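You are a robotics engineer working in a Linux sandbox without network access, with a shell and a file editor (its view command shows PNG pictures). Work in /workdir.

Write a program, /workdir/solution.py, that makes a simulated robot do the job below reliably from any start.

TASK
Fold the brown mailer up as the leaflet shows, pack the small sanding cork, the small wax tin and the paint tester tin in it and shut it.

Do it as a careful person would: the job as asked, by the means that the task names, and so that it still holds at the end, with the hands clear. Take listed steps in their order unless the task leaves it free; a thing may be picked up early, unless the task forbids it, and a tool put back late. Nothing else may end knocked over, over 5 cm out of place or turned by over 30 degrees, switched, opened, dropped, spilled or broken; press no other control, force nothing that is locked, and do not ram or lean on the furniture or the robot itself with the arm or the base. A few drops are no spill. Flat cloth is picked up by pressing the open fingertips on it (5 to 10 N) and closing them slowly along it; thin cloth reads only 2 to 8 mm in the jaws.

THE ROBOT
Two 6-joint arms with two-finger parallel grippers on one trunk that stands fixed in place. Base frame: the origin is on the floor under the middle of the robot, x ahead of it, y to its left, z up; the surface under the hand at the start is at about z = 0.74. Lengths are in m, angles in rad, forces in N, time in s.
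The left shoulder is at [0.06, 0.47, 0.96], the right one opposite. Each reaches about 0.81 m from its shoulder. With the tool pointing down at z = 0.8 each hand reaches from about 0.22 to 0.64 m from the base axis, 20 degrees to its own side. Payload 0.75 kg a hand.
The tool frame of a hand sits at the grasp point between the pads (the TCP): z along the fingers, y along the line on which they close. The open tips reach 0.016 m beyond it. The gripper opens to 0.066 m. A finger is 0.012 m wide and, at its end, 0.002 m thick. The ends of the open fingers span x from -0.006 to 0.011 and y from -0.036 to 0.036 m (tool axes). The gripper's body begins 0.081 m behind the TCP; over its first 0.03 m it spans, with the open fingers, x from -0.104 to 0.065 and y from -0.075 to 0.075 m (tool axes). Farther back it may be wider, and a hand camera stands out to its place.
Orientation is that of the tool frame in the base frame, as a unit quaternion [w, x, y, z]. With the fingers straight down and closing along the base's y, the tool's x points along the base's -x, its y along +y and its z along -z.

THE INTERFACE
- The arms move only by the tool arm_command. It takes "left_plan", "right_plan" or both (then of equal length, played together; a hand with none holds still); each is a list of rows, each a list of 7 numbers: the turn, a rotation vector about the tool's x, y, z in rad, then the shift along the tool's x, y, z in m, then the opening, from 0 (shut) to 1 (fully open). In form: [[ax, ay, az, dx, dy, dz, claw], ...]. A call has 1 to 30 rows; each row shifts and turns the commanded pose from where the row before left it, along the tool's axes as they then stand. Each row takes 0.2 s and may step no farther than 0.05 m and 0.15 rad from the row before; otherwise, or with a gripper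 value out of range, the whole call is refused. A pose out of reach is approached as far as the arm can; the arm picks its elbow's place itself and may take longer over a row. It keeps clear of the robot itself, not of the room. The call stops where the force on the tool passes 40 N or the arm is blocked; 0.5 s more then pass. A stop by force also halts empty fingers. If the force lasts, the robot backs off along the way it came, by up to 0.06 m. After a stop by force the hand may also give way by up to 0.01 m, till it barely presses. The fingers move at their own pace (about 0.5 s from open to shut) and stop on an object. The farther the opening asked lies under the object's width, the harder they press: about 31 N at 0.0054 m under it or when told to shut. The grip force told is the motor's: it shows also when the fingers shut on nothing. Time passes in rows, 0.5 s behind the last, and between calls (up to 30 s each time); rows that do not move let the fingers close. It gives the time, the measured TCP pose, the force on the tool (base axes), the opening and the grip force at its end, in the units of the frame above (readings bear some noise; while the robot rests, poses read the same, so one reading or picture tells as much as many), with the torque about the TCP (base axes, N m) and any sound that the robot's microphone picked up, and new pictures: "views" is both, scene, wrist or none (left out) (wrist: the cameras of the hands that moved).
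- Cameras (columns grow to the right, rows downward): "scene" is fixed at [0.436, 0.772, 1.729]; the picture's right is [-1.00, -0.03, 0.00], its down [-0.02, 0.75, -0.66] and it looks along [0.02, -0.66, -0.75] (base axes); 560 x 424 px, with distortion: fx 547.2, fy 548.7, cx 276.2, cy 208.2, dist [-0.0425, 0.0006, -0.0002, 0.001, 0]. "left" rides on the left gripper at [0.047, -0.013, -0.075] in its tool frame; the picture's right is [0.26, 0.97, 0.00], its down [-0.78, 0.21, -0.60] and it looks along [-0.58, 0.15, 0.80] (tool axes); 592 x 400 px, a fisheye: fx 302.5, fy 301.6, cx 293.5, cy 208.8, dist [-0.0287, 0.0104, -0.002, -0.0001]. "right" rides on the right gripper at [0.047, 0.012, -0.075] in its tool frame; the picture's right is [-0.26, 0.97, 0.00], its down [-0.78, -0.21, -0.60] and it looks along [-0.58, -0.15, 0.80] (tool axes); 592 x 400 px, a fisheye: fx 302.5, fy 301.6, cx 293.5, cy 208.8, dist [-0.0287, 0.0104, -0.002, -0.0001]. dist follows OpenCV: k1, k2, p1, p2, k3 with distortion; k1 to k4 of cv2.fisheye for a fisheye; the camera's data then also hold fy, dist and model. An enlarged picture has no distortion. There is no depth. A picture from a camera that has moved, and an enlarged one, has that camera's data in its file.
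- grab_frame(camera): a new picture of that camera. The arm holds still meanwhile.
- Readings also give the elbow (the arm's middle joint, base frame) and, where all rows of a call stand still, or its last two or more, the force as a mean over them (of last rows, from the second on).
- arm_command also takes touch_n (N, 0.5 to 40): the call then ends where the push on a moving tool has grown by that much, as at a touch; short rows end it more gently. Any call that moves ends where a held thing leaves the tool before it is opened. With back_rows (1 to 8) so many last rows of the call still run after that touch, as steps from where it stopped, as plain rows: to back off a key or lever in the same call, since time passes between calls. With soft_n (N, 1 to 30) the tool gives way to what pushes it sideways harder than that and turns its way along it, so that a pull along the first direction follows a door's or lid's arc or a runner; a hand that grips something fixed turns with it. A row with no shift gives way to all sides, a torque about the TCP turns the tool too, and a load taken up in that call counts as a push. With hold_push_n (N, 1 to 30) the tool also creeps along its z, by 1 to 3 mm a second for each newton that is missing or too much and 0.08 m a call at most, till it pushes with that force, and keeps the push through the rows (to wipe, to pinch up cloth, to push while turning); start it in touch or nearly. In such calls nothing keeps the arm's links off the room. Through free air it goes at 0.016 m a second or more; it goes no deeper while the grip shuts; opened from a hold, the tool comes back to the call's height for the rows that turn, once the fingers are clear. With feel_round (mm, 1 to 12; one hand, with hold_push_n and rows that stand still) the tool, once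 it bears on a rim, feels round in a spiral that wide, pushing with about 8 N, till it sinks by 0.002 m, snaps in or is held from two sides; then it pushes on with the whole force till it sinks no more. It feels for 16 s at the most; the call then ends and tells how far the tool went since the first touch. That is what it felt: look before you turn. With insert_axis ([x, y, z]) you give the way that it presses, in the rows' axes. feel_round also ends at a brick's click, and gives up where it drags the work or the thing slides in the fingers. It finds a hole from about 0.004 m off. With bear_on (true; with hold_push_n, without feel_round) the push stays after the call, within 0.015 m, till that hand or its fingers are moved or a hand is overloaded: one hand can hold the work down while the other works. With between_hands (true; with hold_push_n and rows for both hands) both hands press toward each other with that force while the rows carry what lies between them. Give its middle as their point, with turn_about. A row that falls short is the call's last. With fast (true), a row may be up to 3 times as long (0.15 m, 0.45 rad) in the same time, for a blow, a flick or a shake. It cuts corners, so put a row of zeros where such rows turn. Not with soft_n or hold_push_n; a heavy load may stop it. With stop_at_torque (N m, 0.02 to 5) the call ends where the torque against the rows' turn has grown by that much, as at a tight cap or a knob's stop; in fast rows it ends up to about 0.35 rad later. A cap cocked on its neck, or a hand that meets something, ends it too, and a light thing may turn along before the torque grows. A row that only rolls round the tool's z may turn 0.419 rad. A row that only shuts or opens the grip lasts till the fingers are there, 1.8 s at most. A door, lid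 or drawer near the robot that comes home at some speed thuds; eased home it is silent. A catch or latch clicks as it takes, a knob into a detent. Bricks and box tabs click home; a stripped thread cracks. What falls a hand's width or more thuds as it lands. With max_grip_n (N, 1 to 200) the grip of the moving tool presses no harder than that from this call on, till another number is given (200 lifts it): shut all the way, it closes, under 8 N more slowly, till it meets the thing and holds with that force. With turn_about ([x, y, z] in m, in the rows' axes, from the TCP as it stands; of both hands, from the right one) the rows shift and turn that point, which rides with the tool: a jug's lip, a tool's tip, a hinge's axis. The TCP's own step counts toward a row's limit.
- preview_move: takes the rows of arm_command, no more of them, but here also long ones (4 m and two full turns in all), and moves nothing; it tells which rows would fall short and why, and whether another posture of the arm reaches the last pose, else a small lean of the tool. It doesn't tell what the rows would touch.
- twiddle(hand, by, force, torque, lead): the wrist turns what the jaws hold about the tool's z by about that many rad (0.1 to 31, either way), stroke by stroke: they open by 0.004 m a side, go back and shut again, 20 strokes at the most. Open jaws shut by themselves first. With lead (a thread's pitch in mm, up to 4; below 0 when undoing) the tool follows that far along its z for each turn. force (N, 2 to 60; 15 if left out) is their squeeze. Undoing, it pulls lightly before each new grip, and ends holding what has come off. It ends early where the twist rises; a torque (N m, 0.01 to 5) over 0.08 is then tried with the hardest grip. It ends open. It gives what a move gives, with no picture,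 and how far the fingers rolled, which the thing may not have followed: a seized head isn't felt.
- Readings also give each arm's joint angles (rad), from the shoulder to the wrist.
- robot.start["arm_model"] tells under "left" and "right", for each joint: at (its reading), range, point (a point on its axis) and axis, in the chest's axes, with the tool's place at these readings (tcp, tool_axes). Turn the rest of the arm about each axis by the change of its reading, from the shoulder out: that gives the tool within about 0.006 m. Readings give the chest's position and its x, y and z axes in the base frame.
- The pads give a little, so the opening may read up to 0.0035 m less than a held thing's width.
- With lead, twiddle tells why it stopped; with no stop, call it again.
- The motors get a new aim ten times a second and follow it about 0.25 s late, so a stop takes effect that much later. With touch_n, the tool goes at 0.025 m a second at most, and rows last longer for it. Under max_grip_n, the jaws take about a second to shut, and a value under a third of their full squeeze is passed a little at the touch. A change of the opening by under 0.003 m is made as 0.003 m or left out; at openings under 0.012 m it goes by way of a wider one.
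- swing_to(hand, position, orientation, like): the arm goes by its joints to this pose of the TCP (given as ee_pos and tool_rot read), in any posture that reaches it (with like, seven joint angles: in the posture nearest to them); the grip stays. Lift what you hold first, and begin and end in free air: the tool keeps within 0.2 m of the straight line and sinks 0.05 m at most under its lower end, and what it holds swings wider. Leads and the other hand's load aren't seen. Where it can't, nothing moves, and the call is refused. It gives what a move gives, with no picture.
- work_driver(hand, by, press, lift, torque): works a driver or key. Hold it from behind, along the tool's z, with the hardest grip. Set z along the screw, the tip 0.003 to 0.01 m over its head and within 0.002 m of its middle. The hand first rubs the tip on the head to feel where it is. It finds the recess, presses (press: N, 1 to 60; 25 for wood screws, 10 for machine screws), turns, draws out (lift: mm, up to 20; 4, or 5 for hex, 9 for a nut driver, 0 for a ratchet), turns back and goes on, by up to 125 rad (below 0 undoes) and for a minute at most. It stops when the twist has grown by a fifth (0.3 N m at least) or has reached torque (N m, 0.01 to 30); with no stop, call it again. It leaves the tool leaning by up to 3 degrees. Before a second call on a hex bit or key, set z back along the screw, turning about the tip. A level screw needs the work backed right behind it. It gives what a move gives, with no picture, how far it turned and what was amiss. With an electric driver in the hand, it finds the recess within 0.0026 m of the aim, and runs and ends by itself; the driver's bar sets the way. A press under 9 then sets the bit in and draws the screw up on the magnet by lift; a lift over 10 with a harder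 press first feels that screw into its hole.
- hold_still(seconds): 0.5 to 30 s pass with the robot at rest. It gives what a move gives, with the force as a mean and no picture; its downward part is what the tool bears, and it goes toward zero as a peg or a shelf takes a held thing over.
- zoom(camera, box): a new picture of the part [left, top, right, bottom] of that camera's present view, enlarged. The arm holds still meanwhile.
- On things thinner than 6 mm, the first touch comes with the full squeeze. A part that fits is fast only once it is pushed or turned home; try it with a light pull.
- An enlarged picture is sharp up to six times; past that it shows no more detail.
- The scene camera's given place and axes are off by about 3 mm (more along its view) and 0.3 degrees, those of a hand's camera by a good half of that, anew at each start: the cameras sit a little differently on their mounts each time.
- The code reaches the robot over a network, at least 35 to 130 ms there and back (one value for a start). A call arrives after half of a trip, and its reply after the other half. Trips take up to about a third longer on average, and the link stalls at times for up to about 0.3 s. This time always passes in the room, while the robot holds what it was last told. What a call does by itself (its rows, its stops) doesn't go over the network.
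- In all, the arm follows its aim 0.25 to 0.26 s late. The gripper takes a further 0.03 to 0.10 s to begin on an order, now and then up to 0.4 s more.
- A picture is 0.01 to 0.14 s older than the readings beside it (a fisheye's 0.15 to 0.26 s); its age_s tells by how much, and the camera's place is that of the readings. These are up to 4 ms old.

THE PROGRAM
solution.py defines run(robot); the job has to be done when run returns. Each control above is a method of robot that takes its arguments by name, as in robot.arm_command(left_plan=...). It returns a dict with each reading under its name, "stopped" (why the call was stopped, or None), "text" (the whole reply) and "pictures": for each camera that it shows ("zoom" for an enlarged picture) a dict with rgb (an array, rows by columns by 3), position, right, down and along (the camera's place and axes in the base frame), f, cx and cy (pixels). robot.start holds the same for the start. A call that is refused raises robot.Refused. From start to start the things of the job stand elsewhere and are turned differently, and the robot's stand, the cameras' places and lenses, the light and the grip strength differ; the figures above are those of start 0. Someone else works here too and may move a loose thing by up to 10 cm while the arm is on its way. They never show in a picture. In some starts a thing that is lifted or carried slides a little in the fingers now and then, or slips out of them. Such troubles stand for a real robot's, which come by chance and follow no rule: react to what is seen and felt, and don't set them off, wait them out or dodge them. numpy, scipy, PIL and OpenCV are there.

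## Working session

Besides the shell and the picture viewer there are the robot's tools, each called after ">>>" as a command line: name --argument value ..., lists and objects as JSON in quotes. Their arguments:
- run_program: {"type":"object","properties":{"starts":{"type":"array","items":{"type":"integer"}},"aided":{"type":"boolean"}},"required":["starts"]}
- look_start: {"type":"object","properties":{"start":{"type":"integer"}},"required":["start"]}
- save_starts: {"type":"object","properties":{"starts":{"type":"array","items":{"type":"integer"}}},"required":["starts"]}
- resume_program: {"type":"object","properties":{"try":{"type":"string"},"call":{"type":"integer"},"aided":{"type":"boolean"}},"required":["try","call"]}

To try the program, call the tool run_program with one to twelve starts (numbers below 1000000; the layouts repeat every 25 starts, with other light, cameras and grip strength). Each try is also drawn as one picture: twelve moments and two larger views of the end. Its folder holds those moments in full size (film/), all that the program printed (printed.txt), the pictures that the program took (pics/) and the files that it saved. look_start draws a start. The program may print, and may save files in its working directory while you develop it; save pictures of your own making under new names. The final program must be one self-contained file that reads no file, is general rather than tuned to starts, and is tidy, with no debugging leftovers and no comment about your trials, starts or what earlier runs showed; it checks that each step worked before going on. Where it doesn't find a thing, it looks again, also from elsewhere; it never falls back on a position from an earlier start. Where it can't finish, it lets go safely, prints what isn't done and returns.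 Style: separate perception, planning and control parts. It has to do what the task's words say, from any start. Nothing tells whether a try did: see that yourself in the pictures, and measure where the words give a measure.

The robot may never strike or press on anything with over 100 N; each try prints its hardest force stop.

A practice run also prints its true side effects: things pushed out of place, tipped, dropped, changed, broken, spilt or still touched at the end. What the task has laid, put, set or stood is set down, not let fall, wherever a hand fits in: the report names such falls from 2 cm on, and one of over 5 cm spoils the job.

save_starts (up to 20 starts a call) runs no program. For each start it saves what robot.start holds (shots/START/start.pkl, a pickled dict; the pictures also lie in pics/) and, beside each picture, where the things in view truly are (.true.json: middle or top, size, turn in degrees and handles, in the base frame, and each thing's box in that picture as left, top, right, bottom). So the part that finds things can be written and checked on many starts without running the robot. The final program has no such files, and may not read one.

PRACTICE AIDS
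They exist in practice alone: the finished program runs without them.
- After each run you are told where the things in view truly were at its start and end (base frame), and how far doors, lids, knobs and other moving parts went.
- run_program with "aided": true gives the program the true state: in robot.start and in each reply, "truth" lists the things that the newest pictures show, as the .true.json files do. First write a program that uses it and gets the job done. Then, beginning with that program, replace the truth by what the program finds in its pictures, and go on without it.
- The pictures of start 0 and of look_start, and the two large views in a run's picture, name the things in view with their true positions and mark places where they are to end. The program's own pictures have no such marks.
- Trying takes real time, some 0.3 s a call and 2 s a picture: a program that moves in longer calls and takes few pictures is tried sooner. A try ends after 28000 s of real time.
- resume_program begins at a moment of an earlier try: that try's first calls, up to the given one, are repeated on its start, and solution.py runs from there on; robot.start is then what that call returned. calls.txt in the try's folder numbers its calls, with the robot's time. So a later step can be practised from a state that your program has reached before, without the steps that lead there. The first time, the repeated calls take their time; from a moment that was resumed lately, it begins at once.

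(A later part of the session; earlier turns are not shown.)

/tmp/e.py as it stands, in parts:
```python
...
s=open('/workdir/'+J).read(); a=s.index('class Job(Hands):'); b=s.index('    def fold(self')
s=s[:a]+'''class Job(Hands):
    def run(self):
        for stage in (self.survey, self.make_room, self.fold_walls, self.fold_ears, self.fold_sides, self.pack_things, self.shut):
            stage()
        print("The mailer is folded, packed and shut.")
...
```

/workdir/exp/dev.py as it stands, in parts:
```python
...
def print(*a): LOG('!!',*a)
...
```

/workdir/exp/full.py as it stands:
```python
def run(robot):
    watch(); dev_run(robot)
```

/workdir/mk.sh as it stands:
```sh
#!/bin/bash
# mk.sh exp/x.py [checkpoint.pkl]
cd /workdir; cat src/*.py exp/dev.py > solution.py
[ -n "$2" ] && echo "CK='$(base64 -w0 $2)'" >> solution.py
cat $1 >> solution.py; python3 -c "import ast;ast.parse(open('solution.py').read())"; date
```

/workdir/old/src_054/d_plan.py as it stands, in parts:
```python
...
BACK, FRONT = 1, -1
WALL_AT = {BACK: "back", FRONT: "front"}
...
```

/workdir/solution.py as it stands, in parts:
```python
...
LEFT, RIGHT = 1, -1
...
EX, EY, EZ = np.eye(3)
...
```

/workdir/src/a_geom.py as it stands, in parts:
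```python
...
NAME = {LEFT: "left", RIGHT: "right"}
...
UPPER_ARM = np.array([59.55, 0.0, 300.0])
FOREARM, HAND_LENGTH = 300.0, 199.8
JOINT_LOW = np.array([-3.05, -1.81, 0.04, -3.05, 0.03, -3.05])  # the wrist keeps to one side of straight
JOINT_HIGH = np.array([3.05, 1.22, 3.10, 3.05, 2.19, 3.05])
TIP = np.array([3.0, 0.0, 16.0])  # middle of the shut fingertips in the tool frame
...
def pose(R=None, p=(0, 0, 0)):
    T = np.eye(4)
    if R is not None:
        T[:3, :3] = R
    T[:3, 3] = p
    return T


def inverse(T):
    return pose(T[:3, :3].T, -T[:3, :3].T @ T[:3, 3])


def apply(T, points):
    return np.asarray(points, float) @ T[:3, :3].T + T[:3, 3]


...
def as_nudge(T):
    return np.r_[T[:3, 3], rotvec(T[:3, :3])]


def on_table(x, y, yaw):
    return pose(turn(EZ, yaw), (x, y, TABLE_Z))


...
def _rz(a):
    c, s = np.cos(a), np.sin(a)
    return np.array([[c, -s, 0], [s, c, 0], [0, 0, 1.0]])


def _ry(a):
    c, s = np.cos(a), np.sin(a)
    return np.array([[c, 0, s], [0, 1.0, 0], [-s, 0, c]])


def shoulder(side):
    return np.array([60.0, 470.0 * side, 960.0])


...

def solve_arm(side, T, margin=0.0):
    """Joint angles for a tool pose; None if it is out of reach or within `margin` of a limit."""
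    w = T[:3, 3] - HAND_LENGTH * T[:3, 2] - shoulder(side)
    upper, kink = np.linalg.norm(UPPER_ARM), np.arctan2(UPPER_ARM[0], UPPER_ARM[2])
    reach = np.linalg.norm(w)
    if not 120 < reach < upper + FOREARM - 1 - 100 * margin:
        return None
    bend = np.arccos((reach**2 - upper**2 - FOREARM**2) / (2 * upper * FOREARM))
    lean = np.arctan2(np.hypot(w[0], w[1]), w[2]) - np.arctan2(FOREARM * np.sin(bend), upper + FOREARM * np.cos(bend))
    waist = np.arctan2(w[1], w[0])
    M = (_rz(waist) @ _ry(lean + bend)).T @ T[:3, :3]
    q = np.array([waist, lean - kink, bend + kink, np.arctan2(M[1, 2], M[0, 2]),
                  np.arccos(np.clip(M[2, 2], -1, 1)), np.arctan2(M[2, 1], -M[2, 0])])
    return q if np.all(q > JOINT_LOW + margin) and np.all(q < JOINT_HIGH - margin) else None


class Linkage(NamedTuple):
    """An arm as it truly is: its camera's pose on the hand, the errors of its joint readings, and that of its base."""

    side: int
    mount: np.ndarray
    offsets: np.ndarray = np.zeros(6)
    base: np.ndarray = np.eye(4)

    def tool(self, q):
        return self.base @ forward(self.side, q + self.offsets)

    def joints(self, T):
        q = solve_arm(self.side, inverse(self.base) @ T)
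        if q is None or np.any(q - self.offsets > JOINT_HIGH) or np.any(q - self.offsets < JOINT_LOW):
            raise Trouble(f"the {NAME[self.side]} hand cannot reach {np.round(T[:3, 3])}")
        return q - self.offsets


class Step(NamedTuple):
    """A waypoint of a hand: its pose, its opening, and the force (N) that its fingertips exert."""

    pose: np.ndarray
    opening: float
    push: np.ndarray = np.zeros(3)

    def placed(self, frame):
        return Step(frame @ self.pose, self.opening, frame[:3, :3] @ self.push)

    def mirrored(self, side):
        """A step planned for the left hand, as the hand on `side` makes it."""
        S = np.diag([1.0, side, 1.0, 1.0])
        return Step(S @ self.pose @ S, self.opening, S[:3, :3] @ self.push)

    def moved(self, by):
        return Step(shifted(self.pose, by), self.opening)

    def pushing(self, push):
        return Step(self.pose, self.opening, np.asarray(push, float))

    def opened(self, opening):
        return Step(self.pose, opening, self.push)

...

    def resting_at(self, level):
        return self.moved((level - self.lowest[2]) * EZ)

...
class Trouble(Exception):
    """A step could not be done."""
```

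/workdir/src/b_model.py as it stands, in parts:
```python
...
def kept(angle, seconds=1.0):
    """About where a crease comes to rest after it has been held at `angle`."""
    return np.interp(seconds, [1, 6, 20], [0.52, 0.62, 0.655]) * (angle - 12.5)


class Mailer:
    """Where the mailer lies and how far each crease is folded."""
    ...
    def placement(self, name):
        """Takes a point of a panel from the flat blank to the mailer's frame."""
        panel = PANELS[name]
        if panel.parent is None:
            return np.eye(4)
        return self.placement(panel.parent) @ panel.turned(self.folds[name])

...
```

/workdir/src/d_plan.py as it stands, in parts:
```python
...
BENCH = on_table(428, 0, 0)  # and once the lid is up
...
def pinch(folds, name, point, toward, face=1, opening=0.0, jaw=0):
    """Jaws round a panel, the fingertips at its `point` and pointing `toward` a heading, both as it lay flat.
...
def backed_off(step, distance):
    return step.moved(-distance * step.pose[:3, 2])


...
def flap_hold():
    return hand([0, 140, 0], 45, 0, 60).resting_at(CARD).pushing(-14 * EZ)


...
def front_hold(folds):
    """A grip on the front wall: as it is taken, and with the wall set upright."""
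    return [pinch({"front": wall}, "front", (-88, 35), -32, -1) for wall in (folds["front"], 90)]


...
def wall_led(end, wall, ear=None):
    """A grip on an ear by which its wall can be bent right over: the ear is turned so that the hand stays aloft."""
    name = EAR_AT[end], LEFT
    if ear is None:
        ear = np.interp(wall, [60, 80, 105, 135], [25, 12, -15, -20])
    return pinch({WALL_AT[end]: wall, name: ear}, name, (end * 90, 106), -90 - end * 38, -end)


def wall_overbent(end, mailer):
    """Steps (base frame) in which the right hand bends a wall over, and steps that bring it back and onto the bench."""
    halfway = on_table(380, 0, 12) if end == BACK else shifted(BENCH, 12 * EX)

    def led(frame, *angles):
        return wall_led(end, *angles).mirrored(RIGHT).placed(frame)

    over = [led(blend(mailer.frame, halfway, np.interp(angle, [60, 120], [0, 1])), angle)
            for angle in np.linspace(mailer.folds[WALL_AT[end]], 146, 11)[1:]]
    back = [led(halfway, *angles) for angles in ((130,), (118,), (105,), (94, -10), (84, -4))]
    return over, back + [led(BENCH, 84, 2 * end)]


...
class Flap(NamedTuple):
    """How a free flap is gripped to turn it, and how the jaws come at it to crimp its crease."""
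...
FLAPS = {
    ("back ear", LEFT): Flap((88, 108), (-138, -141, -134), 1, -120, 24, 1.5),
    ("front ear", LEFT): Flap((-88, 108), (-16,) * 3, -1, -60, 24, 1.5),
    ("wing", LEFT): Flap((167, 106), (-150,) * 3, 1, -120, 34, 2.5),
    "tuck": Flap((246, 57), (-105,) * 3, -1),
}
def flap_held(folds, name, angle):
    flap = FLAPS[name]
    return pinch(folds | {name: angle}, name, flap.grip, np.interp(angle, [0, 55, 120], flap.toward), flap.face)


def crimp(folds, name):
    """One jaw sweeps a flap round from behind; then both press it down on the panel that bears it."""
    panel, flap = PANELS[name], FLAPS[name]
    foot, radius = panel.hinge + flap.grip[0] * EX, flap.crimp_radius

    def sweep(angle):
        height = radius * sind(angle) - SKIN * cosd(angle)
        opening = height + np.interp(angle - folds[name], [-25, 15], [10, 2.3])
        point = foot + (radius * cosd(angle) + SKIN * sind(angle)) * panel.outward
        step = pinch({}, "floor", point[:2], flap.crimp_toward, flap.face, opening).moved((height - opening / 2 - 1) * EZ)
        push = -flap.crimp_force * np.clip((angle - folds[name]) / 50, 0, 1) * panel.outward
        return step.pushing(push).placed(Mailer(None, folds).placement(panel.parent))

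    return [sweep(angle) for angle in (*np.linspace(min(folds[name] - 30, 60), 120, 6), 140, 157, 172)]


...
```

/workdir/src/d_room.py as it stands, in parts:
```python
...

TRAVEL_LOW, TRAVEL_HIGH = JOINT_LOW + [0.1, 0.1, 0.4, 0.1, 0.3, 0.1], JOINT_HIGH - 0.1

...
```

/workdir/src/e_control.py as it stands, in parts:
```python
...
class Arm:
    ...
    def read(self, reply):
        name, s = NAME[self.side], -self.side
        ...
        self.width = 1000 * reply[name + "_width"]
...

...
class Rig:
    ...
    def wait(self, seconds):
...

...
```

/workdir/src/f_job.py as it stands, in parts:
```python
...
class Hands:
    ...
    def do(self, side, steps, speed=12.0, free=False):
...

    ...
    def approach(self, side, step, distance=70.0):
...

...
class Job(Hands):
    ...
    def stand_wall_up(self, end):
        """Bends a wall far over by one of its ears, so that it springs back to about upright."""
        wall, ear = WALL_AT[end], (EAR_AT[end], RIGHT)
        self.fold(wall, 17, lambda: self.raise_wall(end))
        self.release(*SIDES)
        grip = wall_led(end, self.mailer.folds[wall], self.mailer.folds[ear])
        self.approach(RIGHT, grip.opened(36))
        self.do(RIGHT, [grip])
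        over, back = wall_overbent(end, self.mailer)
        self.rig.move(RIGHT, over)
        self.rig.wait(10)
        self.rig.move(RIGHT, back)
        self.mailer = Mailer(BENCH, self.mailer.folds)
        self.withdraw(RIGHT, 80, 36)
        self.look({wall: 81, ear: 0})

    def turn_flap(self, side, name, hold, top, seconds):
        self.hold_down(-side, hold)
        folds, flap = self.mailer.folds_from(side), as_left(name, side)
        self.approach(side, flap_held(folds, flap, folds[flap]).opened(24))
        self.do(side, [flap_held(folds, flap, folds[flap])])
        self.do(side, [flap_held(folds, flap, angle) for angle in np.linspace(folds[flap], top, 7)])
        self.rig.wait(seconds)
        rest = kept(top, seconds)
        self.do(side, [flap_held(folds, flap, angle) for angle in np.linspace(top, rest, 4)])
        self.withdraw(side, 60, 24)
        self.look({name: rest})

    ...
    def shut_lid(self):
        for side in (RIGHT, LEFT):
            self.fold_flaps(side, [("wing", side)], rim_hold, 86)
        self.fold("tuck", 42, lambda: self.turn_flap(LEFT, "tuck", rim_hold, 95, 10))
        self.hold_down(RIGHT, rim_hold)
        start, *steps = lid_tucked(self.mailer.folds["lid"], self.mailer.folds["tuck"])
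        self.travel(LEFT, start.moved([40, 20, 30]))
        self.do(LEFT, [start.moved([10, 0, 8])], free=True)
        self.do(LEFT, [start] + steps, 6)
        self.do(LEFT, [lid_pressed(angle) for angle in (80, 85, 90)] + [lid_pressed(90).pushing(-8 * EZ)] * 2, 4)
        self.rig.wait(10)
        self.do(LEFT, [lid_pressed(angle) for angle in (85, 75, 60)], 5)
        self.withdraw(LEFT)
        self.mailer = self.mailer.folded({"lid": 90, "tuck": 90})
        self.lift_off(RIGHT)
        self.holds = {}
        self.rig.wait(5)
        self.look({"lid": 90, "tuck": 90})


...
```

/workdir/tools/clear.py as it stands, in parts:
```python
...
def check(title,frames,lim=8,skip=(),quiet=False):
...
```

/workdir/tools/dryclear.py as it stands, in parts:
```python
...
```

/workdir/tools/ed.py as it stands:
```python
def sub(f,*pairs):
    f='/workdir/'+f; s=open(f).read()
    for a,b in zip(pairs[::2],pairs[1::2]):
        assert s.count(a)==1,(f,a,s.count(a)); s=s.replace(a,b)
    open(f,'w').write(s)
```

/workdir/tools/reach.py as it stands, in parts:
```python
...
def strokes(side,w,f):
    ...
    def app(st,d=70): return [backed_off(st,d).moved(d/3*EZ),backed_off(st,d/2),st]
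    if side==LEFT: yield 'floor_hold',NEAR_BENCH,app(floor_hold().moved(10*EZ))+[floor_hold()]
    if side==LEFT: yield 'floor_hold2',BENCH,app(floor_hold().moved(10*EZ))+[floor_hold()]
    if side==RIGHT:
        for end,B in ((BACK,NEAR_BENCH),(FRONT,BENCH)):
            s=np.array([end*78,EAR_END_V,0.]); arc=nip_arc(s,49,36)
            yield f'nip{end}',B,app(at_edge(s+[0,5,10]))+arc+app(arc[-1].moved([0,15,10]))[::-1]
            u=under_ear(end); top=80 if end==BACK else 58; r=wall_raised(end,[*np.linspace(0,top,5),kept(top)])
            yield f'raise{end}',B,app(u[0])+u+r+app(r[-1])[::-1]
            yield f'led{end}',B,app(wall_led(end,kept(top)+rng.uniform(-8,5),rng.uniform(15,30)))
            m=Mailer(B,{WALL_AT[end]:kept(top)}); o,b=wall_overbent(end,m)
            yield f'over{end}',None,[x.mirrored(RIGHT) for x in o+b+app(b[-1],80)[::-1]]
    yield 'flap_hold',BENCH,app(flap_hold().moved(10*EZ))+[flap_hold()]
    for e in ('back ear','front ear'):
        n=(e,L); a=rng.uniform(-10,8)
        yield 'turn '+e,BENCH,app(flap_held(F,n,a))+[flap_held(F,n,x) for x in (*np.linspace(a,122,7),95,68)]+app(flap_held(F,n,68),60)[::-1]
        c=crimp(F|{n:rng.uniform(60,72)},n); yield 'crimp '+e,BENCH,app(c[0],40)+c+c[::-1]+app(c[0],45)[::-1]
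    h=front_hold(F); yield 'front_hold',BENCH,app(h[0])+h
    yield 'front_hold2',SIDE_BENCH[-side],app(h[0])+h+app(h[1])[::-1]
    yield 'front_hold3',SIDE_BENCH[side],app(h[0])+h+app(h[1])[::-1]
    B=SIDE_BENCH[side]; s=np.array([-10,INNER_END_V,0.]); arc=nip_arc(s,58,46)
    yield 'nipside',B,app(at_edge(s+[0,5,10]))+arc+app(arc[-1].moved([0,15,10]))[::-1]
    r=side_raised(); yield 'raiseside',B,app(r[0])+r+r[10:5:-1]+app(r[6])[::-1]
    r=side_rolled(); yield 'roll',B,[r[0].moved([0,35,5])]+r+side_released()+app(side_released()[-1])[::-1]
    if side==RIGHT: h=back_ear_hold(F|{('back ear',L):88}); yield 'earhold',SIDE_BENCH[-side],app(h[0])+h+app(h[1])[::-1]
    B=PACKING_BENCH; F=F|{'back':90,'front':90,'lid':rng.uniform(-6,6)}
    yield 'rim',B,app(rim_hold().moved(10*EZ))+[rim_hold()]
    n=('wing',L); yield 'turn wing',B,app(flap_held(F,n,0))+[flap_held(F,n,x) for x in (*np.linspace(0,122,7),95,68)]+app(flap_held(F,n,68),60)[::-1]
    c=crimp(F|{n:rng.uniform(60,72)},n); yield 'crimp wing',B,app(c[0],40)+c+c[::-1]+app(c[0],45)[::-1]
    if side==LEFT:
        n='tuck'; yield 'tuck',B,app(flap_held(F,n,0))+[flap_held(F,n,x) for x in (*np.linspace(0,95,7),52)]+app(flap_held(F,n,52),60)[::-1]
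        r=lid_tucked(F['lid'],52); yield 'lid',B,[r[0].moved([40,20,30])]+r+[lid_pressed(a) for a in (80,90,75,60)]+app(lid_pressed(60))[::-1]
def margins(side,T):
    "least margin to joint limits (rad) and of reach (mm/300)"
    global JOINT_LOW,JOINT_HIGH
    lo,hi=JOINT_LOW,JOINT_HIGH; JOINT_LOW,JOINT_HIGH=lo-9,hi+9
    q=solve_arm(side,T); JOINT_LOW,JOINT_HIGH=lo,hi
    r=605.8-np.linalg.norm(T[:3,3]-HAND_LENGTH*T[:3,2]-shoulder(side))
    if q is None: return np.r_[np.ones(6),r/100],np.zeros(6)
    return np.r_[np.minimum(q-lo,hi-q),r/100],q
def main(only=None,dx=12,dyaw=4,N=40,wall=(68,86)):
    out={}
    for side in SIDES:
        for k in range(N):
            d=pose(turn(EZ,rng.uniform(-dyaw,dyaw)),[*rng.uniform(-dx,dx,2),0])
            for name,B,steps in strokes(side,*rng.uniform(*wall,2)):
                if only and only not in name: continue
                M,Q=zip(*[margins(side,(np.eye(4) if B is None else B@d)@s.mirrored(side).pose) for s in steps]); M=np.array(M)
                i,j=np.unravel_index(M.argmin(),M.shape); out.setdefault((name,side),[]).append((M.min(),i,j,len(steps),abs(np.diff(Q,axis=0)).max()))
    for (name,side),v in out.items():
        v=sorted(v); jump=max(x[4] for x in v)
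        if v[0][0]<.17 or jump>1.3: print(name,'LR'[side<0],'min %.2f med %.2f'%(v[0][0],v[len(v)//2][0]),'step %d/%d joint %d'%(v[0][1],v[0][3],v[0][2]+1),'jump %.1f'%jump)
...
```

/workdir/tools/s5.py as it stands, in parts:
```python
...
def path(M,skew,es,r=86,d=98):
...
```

```bash
cd /workdir && cat > /tmp/a.py <<'E'
exec(open('/workdir/tools/reach.py').read())
np.set_printoptions(precision=2)
S={n:s for n,B,s in strokes(LEFT,76,76)}
def m(name,side,B): 
    M=np.array([margins(side,B@s.mirrored(side).pose)[0] for s in S[name]]); return '%.2f/%d'%(M.min(),M.min(0).argmin()+1)
for x in (420,440):
  for y in (-30,0,30):
    for yaw in (-10,0,10):
        B=on_table(x,y,yaw); print(x,y,yaw,*[m(n,LEFT,B) for n in('turn back ear','turn front ear','crimp back ear','crimp front ear')],m('flap_hold',RIGHT,B))
n=('front ear',LEFT)
for tw in (-40,-50,-60,-70,-80):
    FLAPS[n]=FLAPS[n]._replace(crimp_toward=tw)
    for f in (70,84):
        mm=Mailer(BENCH,{'front':f,'back':78,n:68,('back ear',LEFT):88}); c=crimp(mm.folds,n)
        S['x']=c; print(tw,f,m('x',LEFT,BENCH),end=' ')
        check('',[(mm,{LEFT:s.placed(BENCH),RIGHT:flap_hold().mirrored(RIGHT).placed(BENCH)}) for s in [backed_off(c[0],45).moved(15*EZ)]+c],skip=('front_earL','front'))
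E
python3 /tmp/a.py
```

```text
420 -30 -10 0.07/2 0.18/6 0.07/2 0.16/6 0.54/6
420 -30 0 0.01/2 0.31/2 0.23/2 -0.02/6 0.55/2
420 -30 10 0.00/7 0.30/2 0.34/2 -0.06/6 0.46/2
420 0 -10 0.20/2 0.16/6 0.12/2 0.12/6 0.54/5
420 0 0 0.17/2 0.29/5 0.26/2 -0.05/6 0.52/2
420 0 10 0.13/2 0.36/5 0.37/2 -0.04/6 0.43/2
420 30 -10 0.25/2 0.13/6 0.17/2 0.09/6 0.50/5
420 30 0 0.28/2 0.24/5 0.30/2 -0.08/6 0.50/2
420 30 10 0.22/5 0.30/5 0.40/2 -0.02/6 0.40/2
440 -30 -10 -0.03/2 0.15/6 -0.02/2 0.22/6 0.59/5
440 -30 0 -0.02/7 0.26/2 0.17/2 0.04/6 0.51/2
440 -30 10 -0.10/7 0.25/2 0.30/2 -0.09/6 0.42/2
440 0 -10 0.13/2 0.12/6 0.05/2 0.18/6 0.55/5
440 0 0 0.11/2 0.31/6 0.21/2 0.01/6 0.49/2
440 0 10 0.06/2 0.35/2 0.33/2 -0.09/6 0.39/2
440 30 -10 0.18/2 0.10/6 0.10/2 0.15/6 0.51/5
440 30 0 0.23/2 0.27/5 0.25/2 -0.02/6 0.46/2
440 30 10 0.20/2 0.31/5 0.36/2 -0.07/6 0.36/2
-40 70 -0.04/6 ##  | L reach 368 q345 [-126.   17.  163.]..[-112.   20.  173.] | R reach 414 q345 [  77.   41. -129.]..[  77.   41. -129.]
    L/UNREACH -99@1, Lfing+/front_earL -5@7, Rtip+/outerR 1@0, Rtip-/outerR 2@0, Rtip+/topR 2@0, Rtip-/topR 2@0, Lfing-/front 2@6, Lfing-/front_earL 3@6, Lfing+/front 4@9, Rtip+/innerR 5@0, Rtip-/innerR 6@0, Rfing+/topR 8@0
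-40 84 0.41/5 ##  | L reach 401 q345 [-84.  25. 119.]..[-72.  31. 129.] | R reach 414 q345 [  77.   41. -129.]..[  77.   41. -129.]
    Lfing+/front_earL -5@7, Rtip+/outerR 1@0, Rtip-/outerR 2@0, Rtip+/topR 2@0, Rtip-/topR 2@0, Lfing-/front 2@5, Lfing-/front_earL 3@6, Lfing+/front 4@9, Rtip+/innerR 5@0, Rtip-/innerR 6@0, Rfing+/topR 8@0, Rfing+/innerR 8@0
-50 70 -0.09/6 ##  | R reach 414 q345 [  77.   41. -129.]..[  77.   41. -129.]
    L/UNREACH -99@0, Lfing+/front_earL -6@8, Rtip+/outerR 1@0, Rtip-/outerR 2@0, Rtip+/topR 2@0, Rtip-/topR 2@0, Lfing-/front 2@6, Lfing-/front_earL 3@5, Lfing+/front 4@9, Rtip+/innerR 5@0, Rtip-/innerR 6@0, Rfing+/topR 8@0
-50 84 0.43/6 ##  | L reach 388 q345 [-102.   34.  143.]..[-92.  39. 150.] | R reach 414 q345 [  77.   41. -129.]..[  77.   41. -129.]
    Lfing+/front_earL -6@8, Rtip+/outerR 1@0, Rtip-/outerR 2@0, Rtip+/topR 2@0, Rtip-/topR 2@0, Lfing-/front 2@5, Lfing-/front_earL 3@5, Lfing+/front 4@9, Rtip+/innerR 5@0, Rtip-/innerR 6@0, Rfing+/topR 8@0, Rfing+/innerR 8@0
-60 70 -0.04/6 ##  | L reach 335 q345 [-126.   50. -174.]..[-126.   50. -173.] | R reach 414 q345 [  77.   41. -129.]..[  77.   41. -129.]
    L/UNREACH -99@0, Lfing+/front_earL -6@8, Rtip+/outerR 1@0, Rtip-/outerR 2@0, Rtip+/topR 2@0, Rtip-/topR 2@0, Lfing-/front 2@6, Lfing-/front_earL 3@6, Lfing+/front 5@9, Rtip+/innerR 5@0, Rtip-/innerR 6@0, Rfing+/topR 8@0
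-60 84 0.23/6 ##  | L reach 382 q345 [-112.   46.  157.]..[-102.   51.  162.] | R reach 414 q345 [  77.   41. -129.]..[  77.   41. -129.]
    Lfing+/front_earL -6@8, Rtip+/outerR 1@0, Rtip-/outerR 2@0, Rtip+/topR 2@0, Rtip-/topR 2@0, Lfing-/front 2@6, Lfing-/front_earL 3@6, Lfing+/front 5@9, Rtip+/innerR 5@0, Rtip-/innerR 6@0, Rfing+/topR 8@0, Rfing+/innerR 8@0
-70 70 0.01/6 ##  | L reach 364 q345 [-128.   60. -174.]..[-116.   65. -171.] | R reach 414 q345 [  77.   41. -129.]..[  77.   41. -129.]
    Lfing+/front_earL -6@9, Lcam/table -3@1, Rtip+/outerR 1@0, Rtip-/outerR 2@0, Rtip+/topR 2@0, Rtip-/topR 2@0, Lfing-/front 2@6, Lfing-/front_earL 3@6, Lcam/innerL 4@9, Lfing+/front 5@9, Rtip+/innerR 5@0, Rtip-/innerR 6@0
-70 84 0.11/6 ##  | L reach 383 q345 [-117.   58.  165.]..[-106.   63.  169.] | R reach 414 q345 [  77.   41. -129.]..[  77.   41. -129.]
    Lfing+/front_earL -6@9, Rtip+/outerR 1@0, Rtip-/outerR 2@0, Rtip+/topR 2@0, Rtip-/topR 2@0, Lfing-/front 2@6, Lfing-/front_earL 3@6, Lcam/table 4@1, Lcam/innerL 4@9, Lfing+/front 5@9, Rtip+/innerR 5@0, Rtip-/innerR 6@0
-80 70 0.03/6 ##  | L reach 380 q345 [-125.   72. -173.]..[-112.   77. -169.] | R reach 414 q345 [  77.   41. -129.]..[  77.   41. -129.]
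    Lcam/table -19@1, Lcam/innerL -8@5, Lfing+/front_earL -6@8, Rtip+/outerR 1@0, Lcam/topL 2@9, Rtip-/outerR 2@0, Rtip+/topR 2@0, Rtip-/topR 2@0, Lfing-/front 2@6, Lfing-/front_earL 3@6, Lfing+/front 5@9, Rtip+/innerR 5@0
-80 84 0.03/6 ##  | L reach 393 q345 [-120.   71.  170.]..[-108.   76.  173.] | R reach 414 q345 [  77.   41. -129.]..[  77.   41. -129.]
    Lcam/table -13@1, Lcam/innerL -8@5, Lfing+/front_earL -6@8, Rtip+/outerR 1@0, Lcam/topL 2@9, Rtip-/outerR 2@0, Rtip+/topR 2@0, Rtip-/topR 2@0, Lfing-/front 2@6, Lfing-/front_earL 3@6, Lfing+/front 5@9, Rtip+/innerR 5@0
```

```bash
cd /workdir && python3 - <<'E'
import sys,re; sys.path.insert(0,'tools')
from ed import sub
s=open('src/a_geom.py').read()
a=s.index('def solve_arm('); b=s.index('class Linkage(')
s=s[:a]+'''def arm_angles(side, T):
    """Joint angles for a tool pose, heedless of their limits. For a pose beyond its reach the arm is stretched out."""
    w = T[:3, 3] - HAND_LENGTH * T[:3, 2] - shoulder(side)
    upper, kink = np.linalg.norm(UPPER_ARM), np.arctan2(UPPER_ARM[0], UPPER_ARM[2])
    bend = np.arccos(np.clip((w @ w - upper**2 - FOREARM**2) / (2 * upper * FOREARM), -1, 1))
    lean = np.arctan2(np.hypot(w[0], w[1]), w[2]) - np.arctan2(FOREARM * np.sin(bend), upper + FOREARM * np.cos(bend))
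    waist = np.arctan2(w[1], w[0])
    M = (_rz(waist) @ _ry(lean + bend)).T @ T[:3, :3]
    q = np.array([waist, lean - kink, bend + kink, np.arctan2(M[1, 2], M[0, 2]),
                  np.arccos(np.clip(M[2, 2], -1, 1)), np.arctan2(M[2, 1], -M[2, 0])])
    usual = side * np.array([0, 0, 0, -0.2, 0, 0.09])
    return usual + (q - usual + np.pi) % (2 * np.pi) - np.pi


def solve_arm(side, T, margin=0.0):
    """Joint angles for a tool pose; None if it is out of reach or within `margin` of a limit."""
    q = arm_angles(side, T)
    return q if np.all(q > JOINT_LOW + margin) and np.all(q < JOINT_HIGH - margin) else None


'''+s[b:]
a=s.index('    def joints(self, T):'); b=s.index('class Step(')
s=s[:a]+'''    def joints(self, T):
        """The readings for a tool pose. At the edge of its reach, the hand leans a little about its fingertips."""
        low, high = JOINT_LOW + (-self.offsets).clip(0), JOINT_HIGH - self.offsets.clip(0)
        q = arm_angles(self.side, inverse(self.base) @ T) - self.offsets
        if np.all(q >= low) and np.all(q <= high):
            return q
        tips = pose(p=TIP)
        fit = least_squares(lambda q: as_nudge(inverse(T @ tips) @ self.tool(q) @ tips) * np.repeat([1, 10], 3),
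                            q.clip(low + 1e-3, high - 1e-3), bounds=(low, high))
        if np.linalg.norm(fit.fun) > 2.5:
            raise Trouble(f"the {NAME[self.side]} hand cannot reach {np.round(T[:3, 3])}")
        return fit.x


'''+s[b:]
open('src/a_geom.py','w').write(s)
sub('src/a_geom.py','''JOINT_LOW = np.array([-3.05, -1.81, 0.04, -3.05, 0.03, -3.05])  # the wrist keeps to one side of straight
JOINT_HIGH = np.array([3.05, 1.22, 3.10, 3.05, 2.19, 3.05])''','''JOINT_LOW = np.array([-3.0, -1.78, 0.45, -3.0, 0.1, -3.02])  # elbow and wrist keep to one side of straight
JOINT_HIGH = np.array([3.0, 1.19, 2.95, 3.0, 2.15, 3.02])''',
'''    def resting_at(self, level):''','''    def placed_like(self, other):
        """The same bearing, with the fingertips where the other step has them."""
        return self.moved(apply(other.pose, TIP) - apply(self.pose, TIP))

    def resting_at(self, level):''')
sub('src/d_room.py','JOINT_LOW + [0.1, 0.1, 0.4, 0.1, 0.3, 0.1], JOINT_HIGH - 0.1','JOINT_LOW + 0.2, JOINT_HIGH - [0.2, 0.05, 0.05, 0.2, 0.2, 0.2]')
sub('src/d_plan.py','''    return [pinch({"front": wall}, "front", (-88, 35), -32, -1) for wall in (folds["front"], 90)]''',
'''    leaning, upright = (pinch({"front": wall}, "front", (-88, 35), -32, -1) for wall in (folds["front"], 90))
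    return upright.placed_like(leaning), upright''',
'''def crimp(folds, name):''','''def propped(folds, share=1.0):
    """The folds with the front and back wall set nearly upright, or a share of the way there."""
    return folds | {wall: folds[wall] + share * max(84 - folds[wall], 0) for wall in WALL_AT.values()}


def flap_turned(folds, name, low, top):
    return [flap_held(propped(folds, s), name, low + s * (top - low)) for s in np.linspace(0, 1, 7)]


def crimp(folds, name):''',
'''        return step.pushing(push).placed(Mailer(None, folds).placement(panel.parent))
''','''        upright, leaning = (step.pushing(push).placed(Mailer(None, propped(folds, share)).placement(panel.parent))
                            for share in (1, np.interp(angle - folds[name], [-25, 15], [0, 1])))
        return upright.placed_like(leaning).pushing(upright.push)
''',
'''(-16,) * 3, -1, -60, 24, 1.5)''','''(-16,) * 3, -1, -53, 24, 1.5)''')
sub('src/f_job.py','''        self.approach(side, flap_held(folds, flap, folds[flap]).opened(24))
        self.do(side, [flap_held(folds, flap, folds[flap])])
        self.do(side, [flap_held(folds, flap, angle) for angle in np.linspace(folds[flap], top, 7)])
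        self.rig.wait(seconds)
        rest = kept(top, seconds)
        self.do(side, [flap_held(folds, flap, angle) for angle in np.linspace(top, rest, 4)])
''','''        steps, rest = flap_turned(folds, flap, folds[flap], top), kept(top, seconds)
        self.approach(side, steps[0].opened(24))
        self.do(side, steps[:1])
        self.do(side, steps)
        self.rig.wait(seconds)
        self.do(side, flap_turned(folds, flap, rest, top)[::-2])
''','start.moved([40, 20, 30])','start.moved([30, 40, 25])')
sub('tools/reach.py','''[flap_held(F,n,x) for x in (*np.linspace(a,122,7),95,68)]+app(flap_held(F,n,68),60)[::-1]
        c=''','''flap_turned(F,n,a,122)+flap_turned(F,n,68,122)[::-1]+app(flap_held(F,n,68),60)[::-1]
        c=''','[40,20,30]','[30,40,25]')
s=open('tools/reach.py').read()
a=s.index('    global JOINT_LOW'); b=s.index('def main')
s=s[:a]+"    q=arm_angles(side,T); return np.minimum(q-JOINT_LOW,JOINT_HIGH-q),q\n"+s[b:]
open('tools/reach.py','w').write(s.replace('<.17','<.13'))
E
python3 tools/reach.py
```

```text
Traceback (most recent call last):
  File "/workdir/tools/reach.py", line 55, in <module>
    if sys.argv[0].endswith('reach.py'): main()
                                         ~~~~^^
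  File "/workdir/tools/reach.py", line 47, in main
    for name,B,steps in strokes(side,*rng.uniform(*wall,2)):
                        ~~~~~~~^^^^^^^^^^^^^^^^^^^^^^^^^^^^
  File "/workdir/tools/reach.py", line 24, in strokes
    h=front_hold(F); yield 'front_hold',BENCH,app(h[0])+h
                                              ~~~~~~~~~^~
TypeError: can only concatenate list (not "tuple") to list
```

```bash
cd /workdir && sed -i 's/h=front_hold(F);/h=list(front_hold(F));/' tools/reach.py && python3 tools/reach.py
```

```text
turn back ear L min 0.00 med 0.13 step 5/20 joint 5 jump 2.0
turn front ear L min 0.11 med 0.22 step 2/20 joint 5 jump 1.0
lid L min -0.25 med 0.17 step 0/18 joint 3 jump 1.0
raise1 R min 0.14 med 0.21 step 13/24 joint 2 jump 2.1
raise-1 R min -0.13 med 0.18 step 8/24 joint 4 jump 1.1
led-1 R min -0.26 med 0.09 step 0/3 joint 4 jump 0.2
turn back ear R min 0.08 med 0.15 step 2/20 joint 2 jump 2.1
turn wing R min -0.25 med 0.11 step 9/15 joint 3 jump 0.9
```

```bash
cd /workdir && cat > /tmp/a.py <<'E'
exec(open('/workdir/tools/reach.py').read())
np.set_printoptions(precision=2)
n=('front ear',LEFT)
for tw in (-52,-60,-68):
  for w,e in ((18,28),(24,24),(24,12),(30,30),(50,25)):
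    s=pinch({'front':w,n:e},n,(-90,106),tw,1).opened(36); mm=Mailer(BENCH,{'front':w,('front ear',RIGHT):e,'back':80})
    print(tw,w,e,arm_angles(RIGHT,B(mm,RIGHT,s).pose if 0 else s.mirrored(RIGHT).placed(BENCH).pose),{k:round(v[0]) for k,v in check('',[(mm,{RIGHT:s.mirrored(RIGHT).placed(BENCH)})],quiet=True)[0].items()})
n=('back ear',LEFT)
for mid in (-135,-141,-147):
    FLAPS[n]=FLAPS[n]._replace(toward=(-138,mid,-134))
    for w in (70,84):
        F=Mailer(None,{'back':w,'front':80}).folds; S=np.linspace(0,1,13); fr=[]
        for s in S:
            f=propped(F,s)|{n:122*s}; fr.append((Mailer(BENCH,f),{LEFT:flap_held(f,n,122*s).placed(BENCH),RIGHT:flap_hold().mirrored(RIGHT).placed(BENCH)}))
        W,Q=check('',fr,quiet=True,lim=14); print(mid,w,np.min(Q[LEFT],0)[2].round(),{k:(round(v[0]),v[1]) for k,v in W.items() if k[0][0]=='L' and 'back_ear' not in k[1]})
E
python3 /tmp/a.py
```

```text
-52 18 28 [ 0.86  0.61  2.32  3.01  0.79 -1.58] {('R', 'UNREACH'): -99, ('Rfing-', 'table'): 8}
-52 24 24 [ 0.82  0.6   2.32  2.89  0.78 -1.4 ] {}
-52 24 12 [ 0.83  0.73  2.34  2.97  1.09 -1.33] {('Rbody', 'plat'): -5, ('Rfore', 'plat'): 4, ('Rfing-', 'table'): -2, ('Rrail', 'table'): -14}
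-52 30 30 [ 0.79  0.53  2.25  2.64  0.53 -1.18] {}
-52 50 25 [ 0.66  0.53  2.13  1.92  0.53 -0.29] {}
-60 18 28 [ 0.76  0.62  2.3   2.69  0.79 -1.4 ] {('Rfing-', 'table'): 8}
-60 24 24 [ 0.72  0.62  2.28  2.58  0.82 -1.23] {('Rrail', 'table'): 6}
-60 24 12 [ 0.73  0.75  2.31  2.71  1.13 -1.26] {('Rfing-', 'table'): -5, ('Rrail', 'table'): -18}
-60 30 30 [ 0.7   0.56  2.21  2.28  0.62 -0.93] {}
-60 50 25 [ 0.59  0.59  2.09  1.8   0.7  -0.25] {}
-68 18 28 [ 0.67  0.64  2.24  2.38  0.81 -1.22] {('Rfing-', 'table'): 7, ('Rrail', 'table'): 6}
-68 24 24 [ 0.64  0.66  2.23  2.3   0.87 -1.07] {('Rfing-', 'table'): 7, ('Rrail', 'table'): 2}
-68 24 12 [ 0.63  0.79  2.26  2.46  1.16 -1.18] {('Rfing-', 'table'): -8, ('Rrail', 'table'): -23, ('Rd405', 'table'): -2}
-68 30 30 [ 0.62  0.61  2.15  2.01  0.72 -0.75] {}
-68 50 25 [ 0.53  0.67  2.03  1.71  0.87 -0.23] {}
-135 70 12.0 {('Lfing+', 'wingL'): (5, 0), ('Lfing-', 'wingL'): (5, 0), ('Lcam', 'front'): (5, 11), ('Ld405', 'tuck'): (4, 12)}
-135 84 9.0 {('Lfing+', 'wingL'): (5, 0), ('Lfing-', 'wingL'): (5, 0), ('L', 'UNREACH'): (-99, 5), ('Lcam', 'front'): (3, 11), ('Lcam', 'front_earL'): (10, 8), ('Ld405', 'tuck'): (4, 12)}
-141 70 20.0 {('Lfing+', 'wingL'): (5, 1), ('Lfing-', 'wingL'): (5, 0), ('Ld405', 'tuck'): (4, 12), ('Lcam', 'front'): (6, 11)}
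-141 84 10.0 {('Lfing+', 'wingL'): (5, 1), ('Lfing-', 'wingL'): (5, 0), ('Ld405', 'tuck'): (4, 12), ('Lcam', 'front'): (5, 11), ('Lcam', 'front_earL'): (13, 9)}
-147 70 29.0 {('Lfing+', 'wingL'): (3, 2), ('Lfing-', 'wingL'): (5, 0), ('Ld405', 'tuck'): (-4, 6), ('Lcam', 'front'): (8, 11)}
-147 84 19.0 {('Lfing+', 'wingL'): (3, 2), ('Lfing-', 'wingL'): (5, 0), ('Ld405', 'tuck'): (-4, 6), ('Lcam', 'front'): (6, 11)}
```

```bash
cd /workdir && cat > /tmp/a.py <<'E'
exec(open('/workdir/tools/reach.py').read())
n=('back ear',LEFT)
for grip,tw in (((85,110),(-135,-143,-135)),((84,112),(-135,-144,-136)),((86,113),(-136,-144,-136))):
    FLAPS[n]=FLAPS[n]._replace(toward=tw,grip=grip)
    for w in (70,82):
        F=Mailer(None,{'back':w,'front':80}).folds; S=np.linspace(0,1,13); fr=[]
        for s in S:
            f=propped(F,s)|{n:122*s}; fr.append((Mailer(BENCH,f),{LEFT:flap_held(f,n,122*s).placed(BENCH),RIGHT:flap_hold().mirrored(RIGHT).placed(BENCH)}))
        W,Q=check('',fr,quiet=True,lim=14); print(grip,w,np.min(Q[LEFT],0)[2].round(),{k:(round(v[0]),v[1]) for k,v in W.items() if k[0][0]=='L' and 'back_ear' not in k[1]})
E
python3 /tmp/a.py; grep -h -A12 "turn_flap -1 ('back" runs/*start104/log.txt | cut -c1-150 | head -30
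```

```text
(85, 110) 70 23.0 {('Lfing+', 'wingL'): (10, 2), ('Lfing-', 'wingL'): (10, 1), ('Ld405', 'tuck'): (3, 12), ('Lcam', 'front'): (6, 11)}
(85, 110) 82 13.0 {('Lfing+', 'wingL'): (10, 2), ('Lfing-', 'wingL'): (10, 1), ('Ld405', 'tuck'): (3, 12), ('Lcam', 'front'): (4, 11)}
(84, 112) 70 24.0 {('Lfing+', 'wingL'): (10, 2), ('Lfing-', 'wingL'): (12, 1), ('Ld405', 'tuck'): (3, 12), ('Lcam', 'front'): (6, 12)}
(84, 112) 82 15.0 {('Lfing+', 'wingL'): (10, 2), ('Lfing-', 'wingL'): (12, 1), ('Ld405', 'tuck'): (3, 12), ('Lcam', 'front'): (5, 11)}
(86, 113) 70 24.0 {('Lfing+', 'wingL'): (10, 2), ('Lfing-', 'wingL'): (11, 1), ('Ld405', 'tuck'): (3, 12), ('Lcam', 'front'): (6, 12)}
(86, 113) 82 15.0 {('Lfing+', 'wingL'): (10, 2), ('Lfing-', 'wingL'): (11, 1), ('Ld405', 'tuck'): (3, 12), ('Lcam', 'front'): (6, 12)}
# 480 turn_flap -1 ('back ear', -1) flap_hold 122 6 | t 768 real 1190  
    491 r [ 62 108  34] m [ 0 -3  2] f [-1  1  0] w3 back=72 oL=-1 tL=1 beR=-2 box 440 5 742 yaw -89 tilt 0
    492 r [43 73 39] m [0 0 2] f [0 0 1] w2 back=80 lid=-1 oL=-0 beR=125 box 443 6 741 yaw -88 tilt 0
    494 r [41 94 39] m [ 3 -2  3] f [-1  0 -3] w2 back=75 beR=70 
# 501 turn_flap -1 ('front ear', -1) flap_hold 122 6 | t 802 real 1272  
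    503 r [-61 108  35] m [1 1 0] f [0 0 0] w24 feR=0 
    504 r [-61 108  35] m [ 0  1 -1] f [-1  0  3] w2 front=81 feR=-2 box 447 8 742 yaw -86 tilt 0
    505 r [-41  73  38] m [-2  4 -2] f [ 2 -2  2] w2 feR=120 
    507 r [-40  94  39] m [-2  1 -2] f [ 2 -2  0] w2 front=80 feR=67 
# 514 crimp_flap -1 ('back ear', -1) flap_hold | t 828 real 1331  
    517 r [60 75 35] m [-1  0 -1] f [-3  1  2] w35 back=64 beR=134 
    518 r [62 62 34] m [-2  2  1] f [ 3 -4 -3] w6 back=67 lid=1 beR=172 box 450 9 742 yaw -85 tilt 0
    520 r [ 64 105  34] m [-1  1 -1] f [0 0 0] w28 beR=94 
```

```bash
cd /workdir && python3 - <<'E'
import sys,re; sys.path.insert(0,'tools')
from ed import sub
sub('src/d_plan.py','Flap((88, 108), (-138, -141, -134)','Flap((85, 111), (-135, -144, -136)',
'(end * 90, 106), -90 - end * 38, -end)','(end * 90, 106), -128 if end == BACK else -55, -end)',
'''def wall_overbent(end, mailer):''','''def wall_gripped(end, wall, ear):
    return wall_led(end, wall, max(ear, 50 - wall)).placed_like(wall_led(end, wall, ear))


def wall_overbent(end, mailer):''')
sub('src/f_job.py','grip = wall_led(end,','grip = wall_gripped(end,')
sub('tools/reach.py','app(wall_led(end,kept','app(wall_gripped(end,kept')
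E
python3 tools/reach.py; python3 tools/dryclear.py; ./mk.sh exp/full.py; cp -r src old/src_065
```

```text
turn back ear L min 0.05 med 0.14 step 5/20 joint 5 jump 1.7
turn front ear L min 0.11 med 0.22 step 2/20 joint 5 jump 1.0
lid L min -0.25 med 0.17 step 0/18 joint 3 jump 1.0
raise1 R min 0.14 med 0.21 step 13/24 joint 2 jump 2.1
raise-1 R min -0.13 med 0.18 step 8/24 joint 4 jump 1.1
led-1 R min -0.11 med 0.24 step 2/3 joint 4 jump 0.2
turn back ear R min 0.08 med 0.16 step 2/20 joint 2 jump 1.7
turn wing R min -0.25 med 0.11 step 9/15 joint 3 jump 0.9
The mailer is folded, packed and shut.
19 t997 pics 160 cpu3 [13, 13] sL0>[330 425] pL0>[330 525] wL0>[430 400] sL16>[427   5] wL5>[408  57] pL27>[448  42] fold_flaps/turn_flap/_play:L jump fold_flaps/turn_flap/_play:R jump stand_wall_up/raise_wall/_play:R jump
set_aside/carry/_play L  Ld405/plat 10@2/3
fold_walls/stand_wall_up/_play R  Rd405/table 1@5/7
stand_wall_up/withdraw/_play R  Rd405/table 2@0/2
fold_sides/lock_side/_play L  Lrail/Rrail -2@2/3
pack/carry/_play L  Lfing+/innerR 2@0/2
pack_things/pack/_play L  Lfing+/innerR -2@3/5, Lfing+/topR -1@3/5, Ltip+/innerR 2@3/5
pack_things/pack/_play L  Lfing-/innerL 1@3/5, Lfing-/topL 2@3/5, Lfing+/front 2@3/5
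pack/carry/_play L  Ld405/plat 0@4/17
pack/carry/_play L  Lfing-/innerL 2@0/2, Lfing+/front 3@0/2
pack_things/pack/_play L  Lfing-/innerL 2@0/2, Lfing+/front 3@0/2
shut/shut_lid/_play L  Lrail/tuck -7@18/20
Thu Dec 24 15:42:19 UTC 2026
```

```bash
cd /workdir && python3 - <<'E'
import sys,re; sys.path.insert(0,'tools')
from ed import sub
sub('src/d_plan.py','''    return pinch({WALL_AT[end]: wall, name: ear}, name, (end * 90, 106), -128 if end == BACK else -55, -end)''','''    toward = -128 if end == BACK else np.interp(wall, [30, 70], [-56, -52])
    return pinch({WALL_AT[end]: wall, name: ear}, name, (end * 90, 106), toward, -end)''')
E
python3 tools/dryclear.py | grep stand_wall; ./mk.sh exp/full.py
```

```text
19 t997 pics 160 cpu3 [13, 13] sL0>[330 425] pL0>[330 525] wL0>[430 400] sL16>[427   5] wL5>[408  57] pL27>[448  42] fold_flaps/turn_flap/_play:L jump fold_flaps/turn_flap/_play:R jump stand_wall_up/raise_wall/_play:R jump
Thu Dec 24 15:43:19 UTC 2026
```

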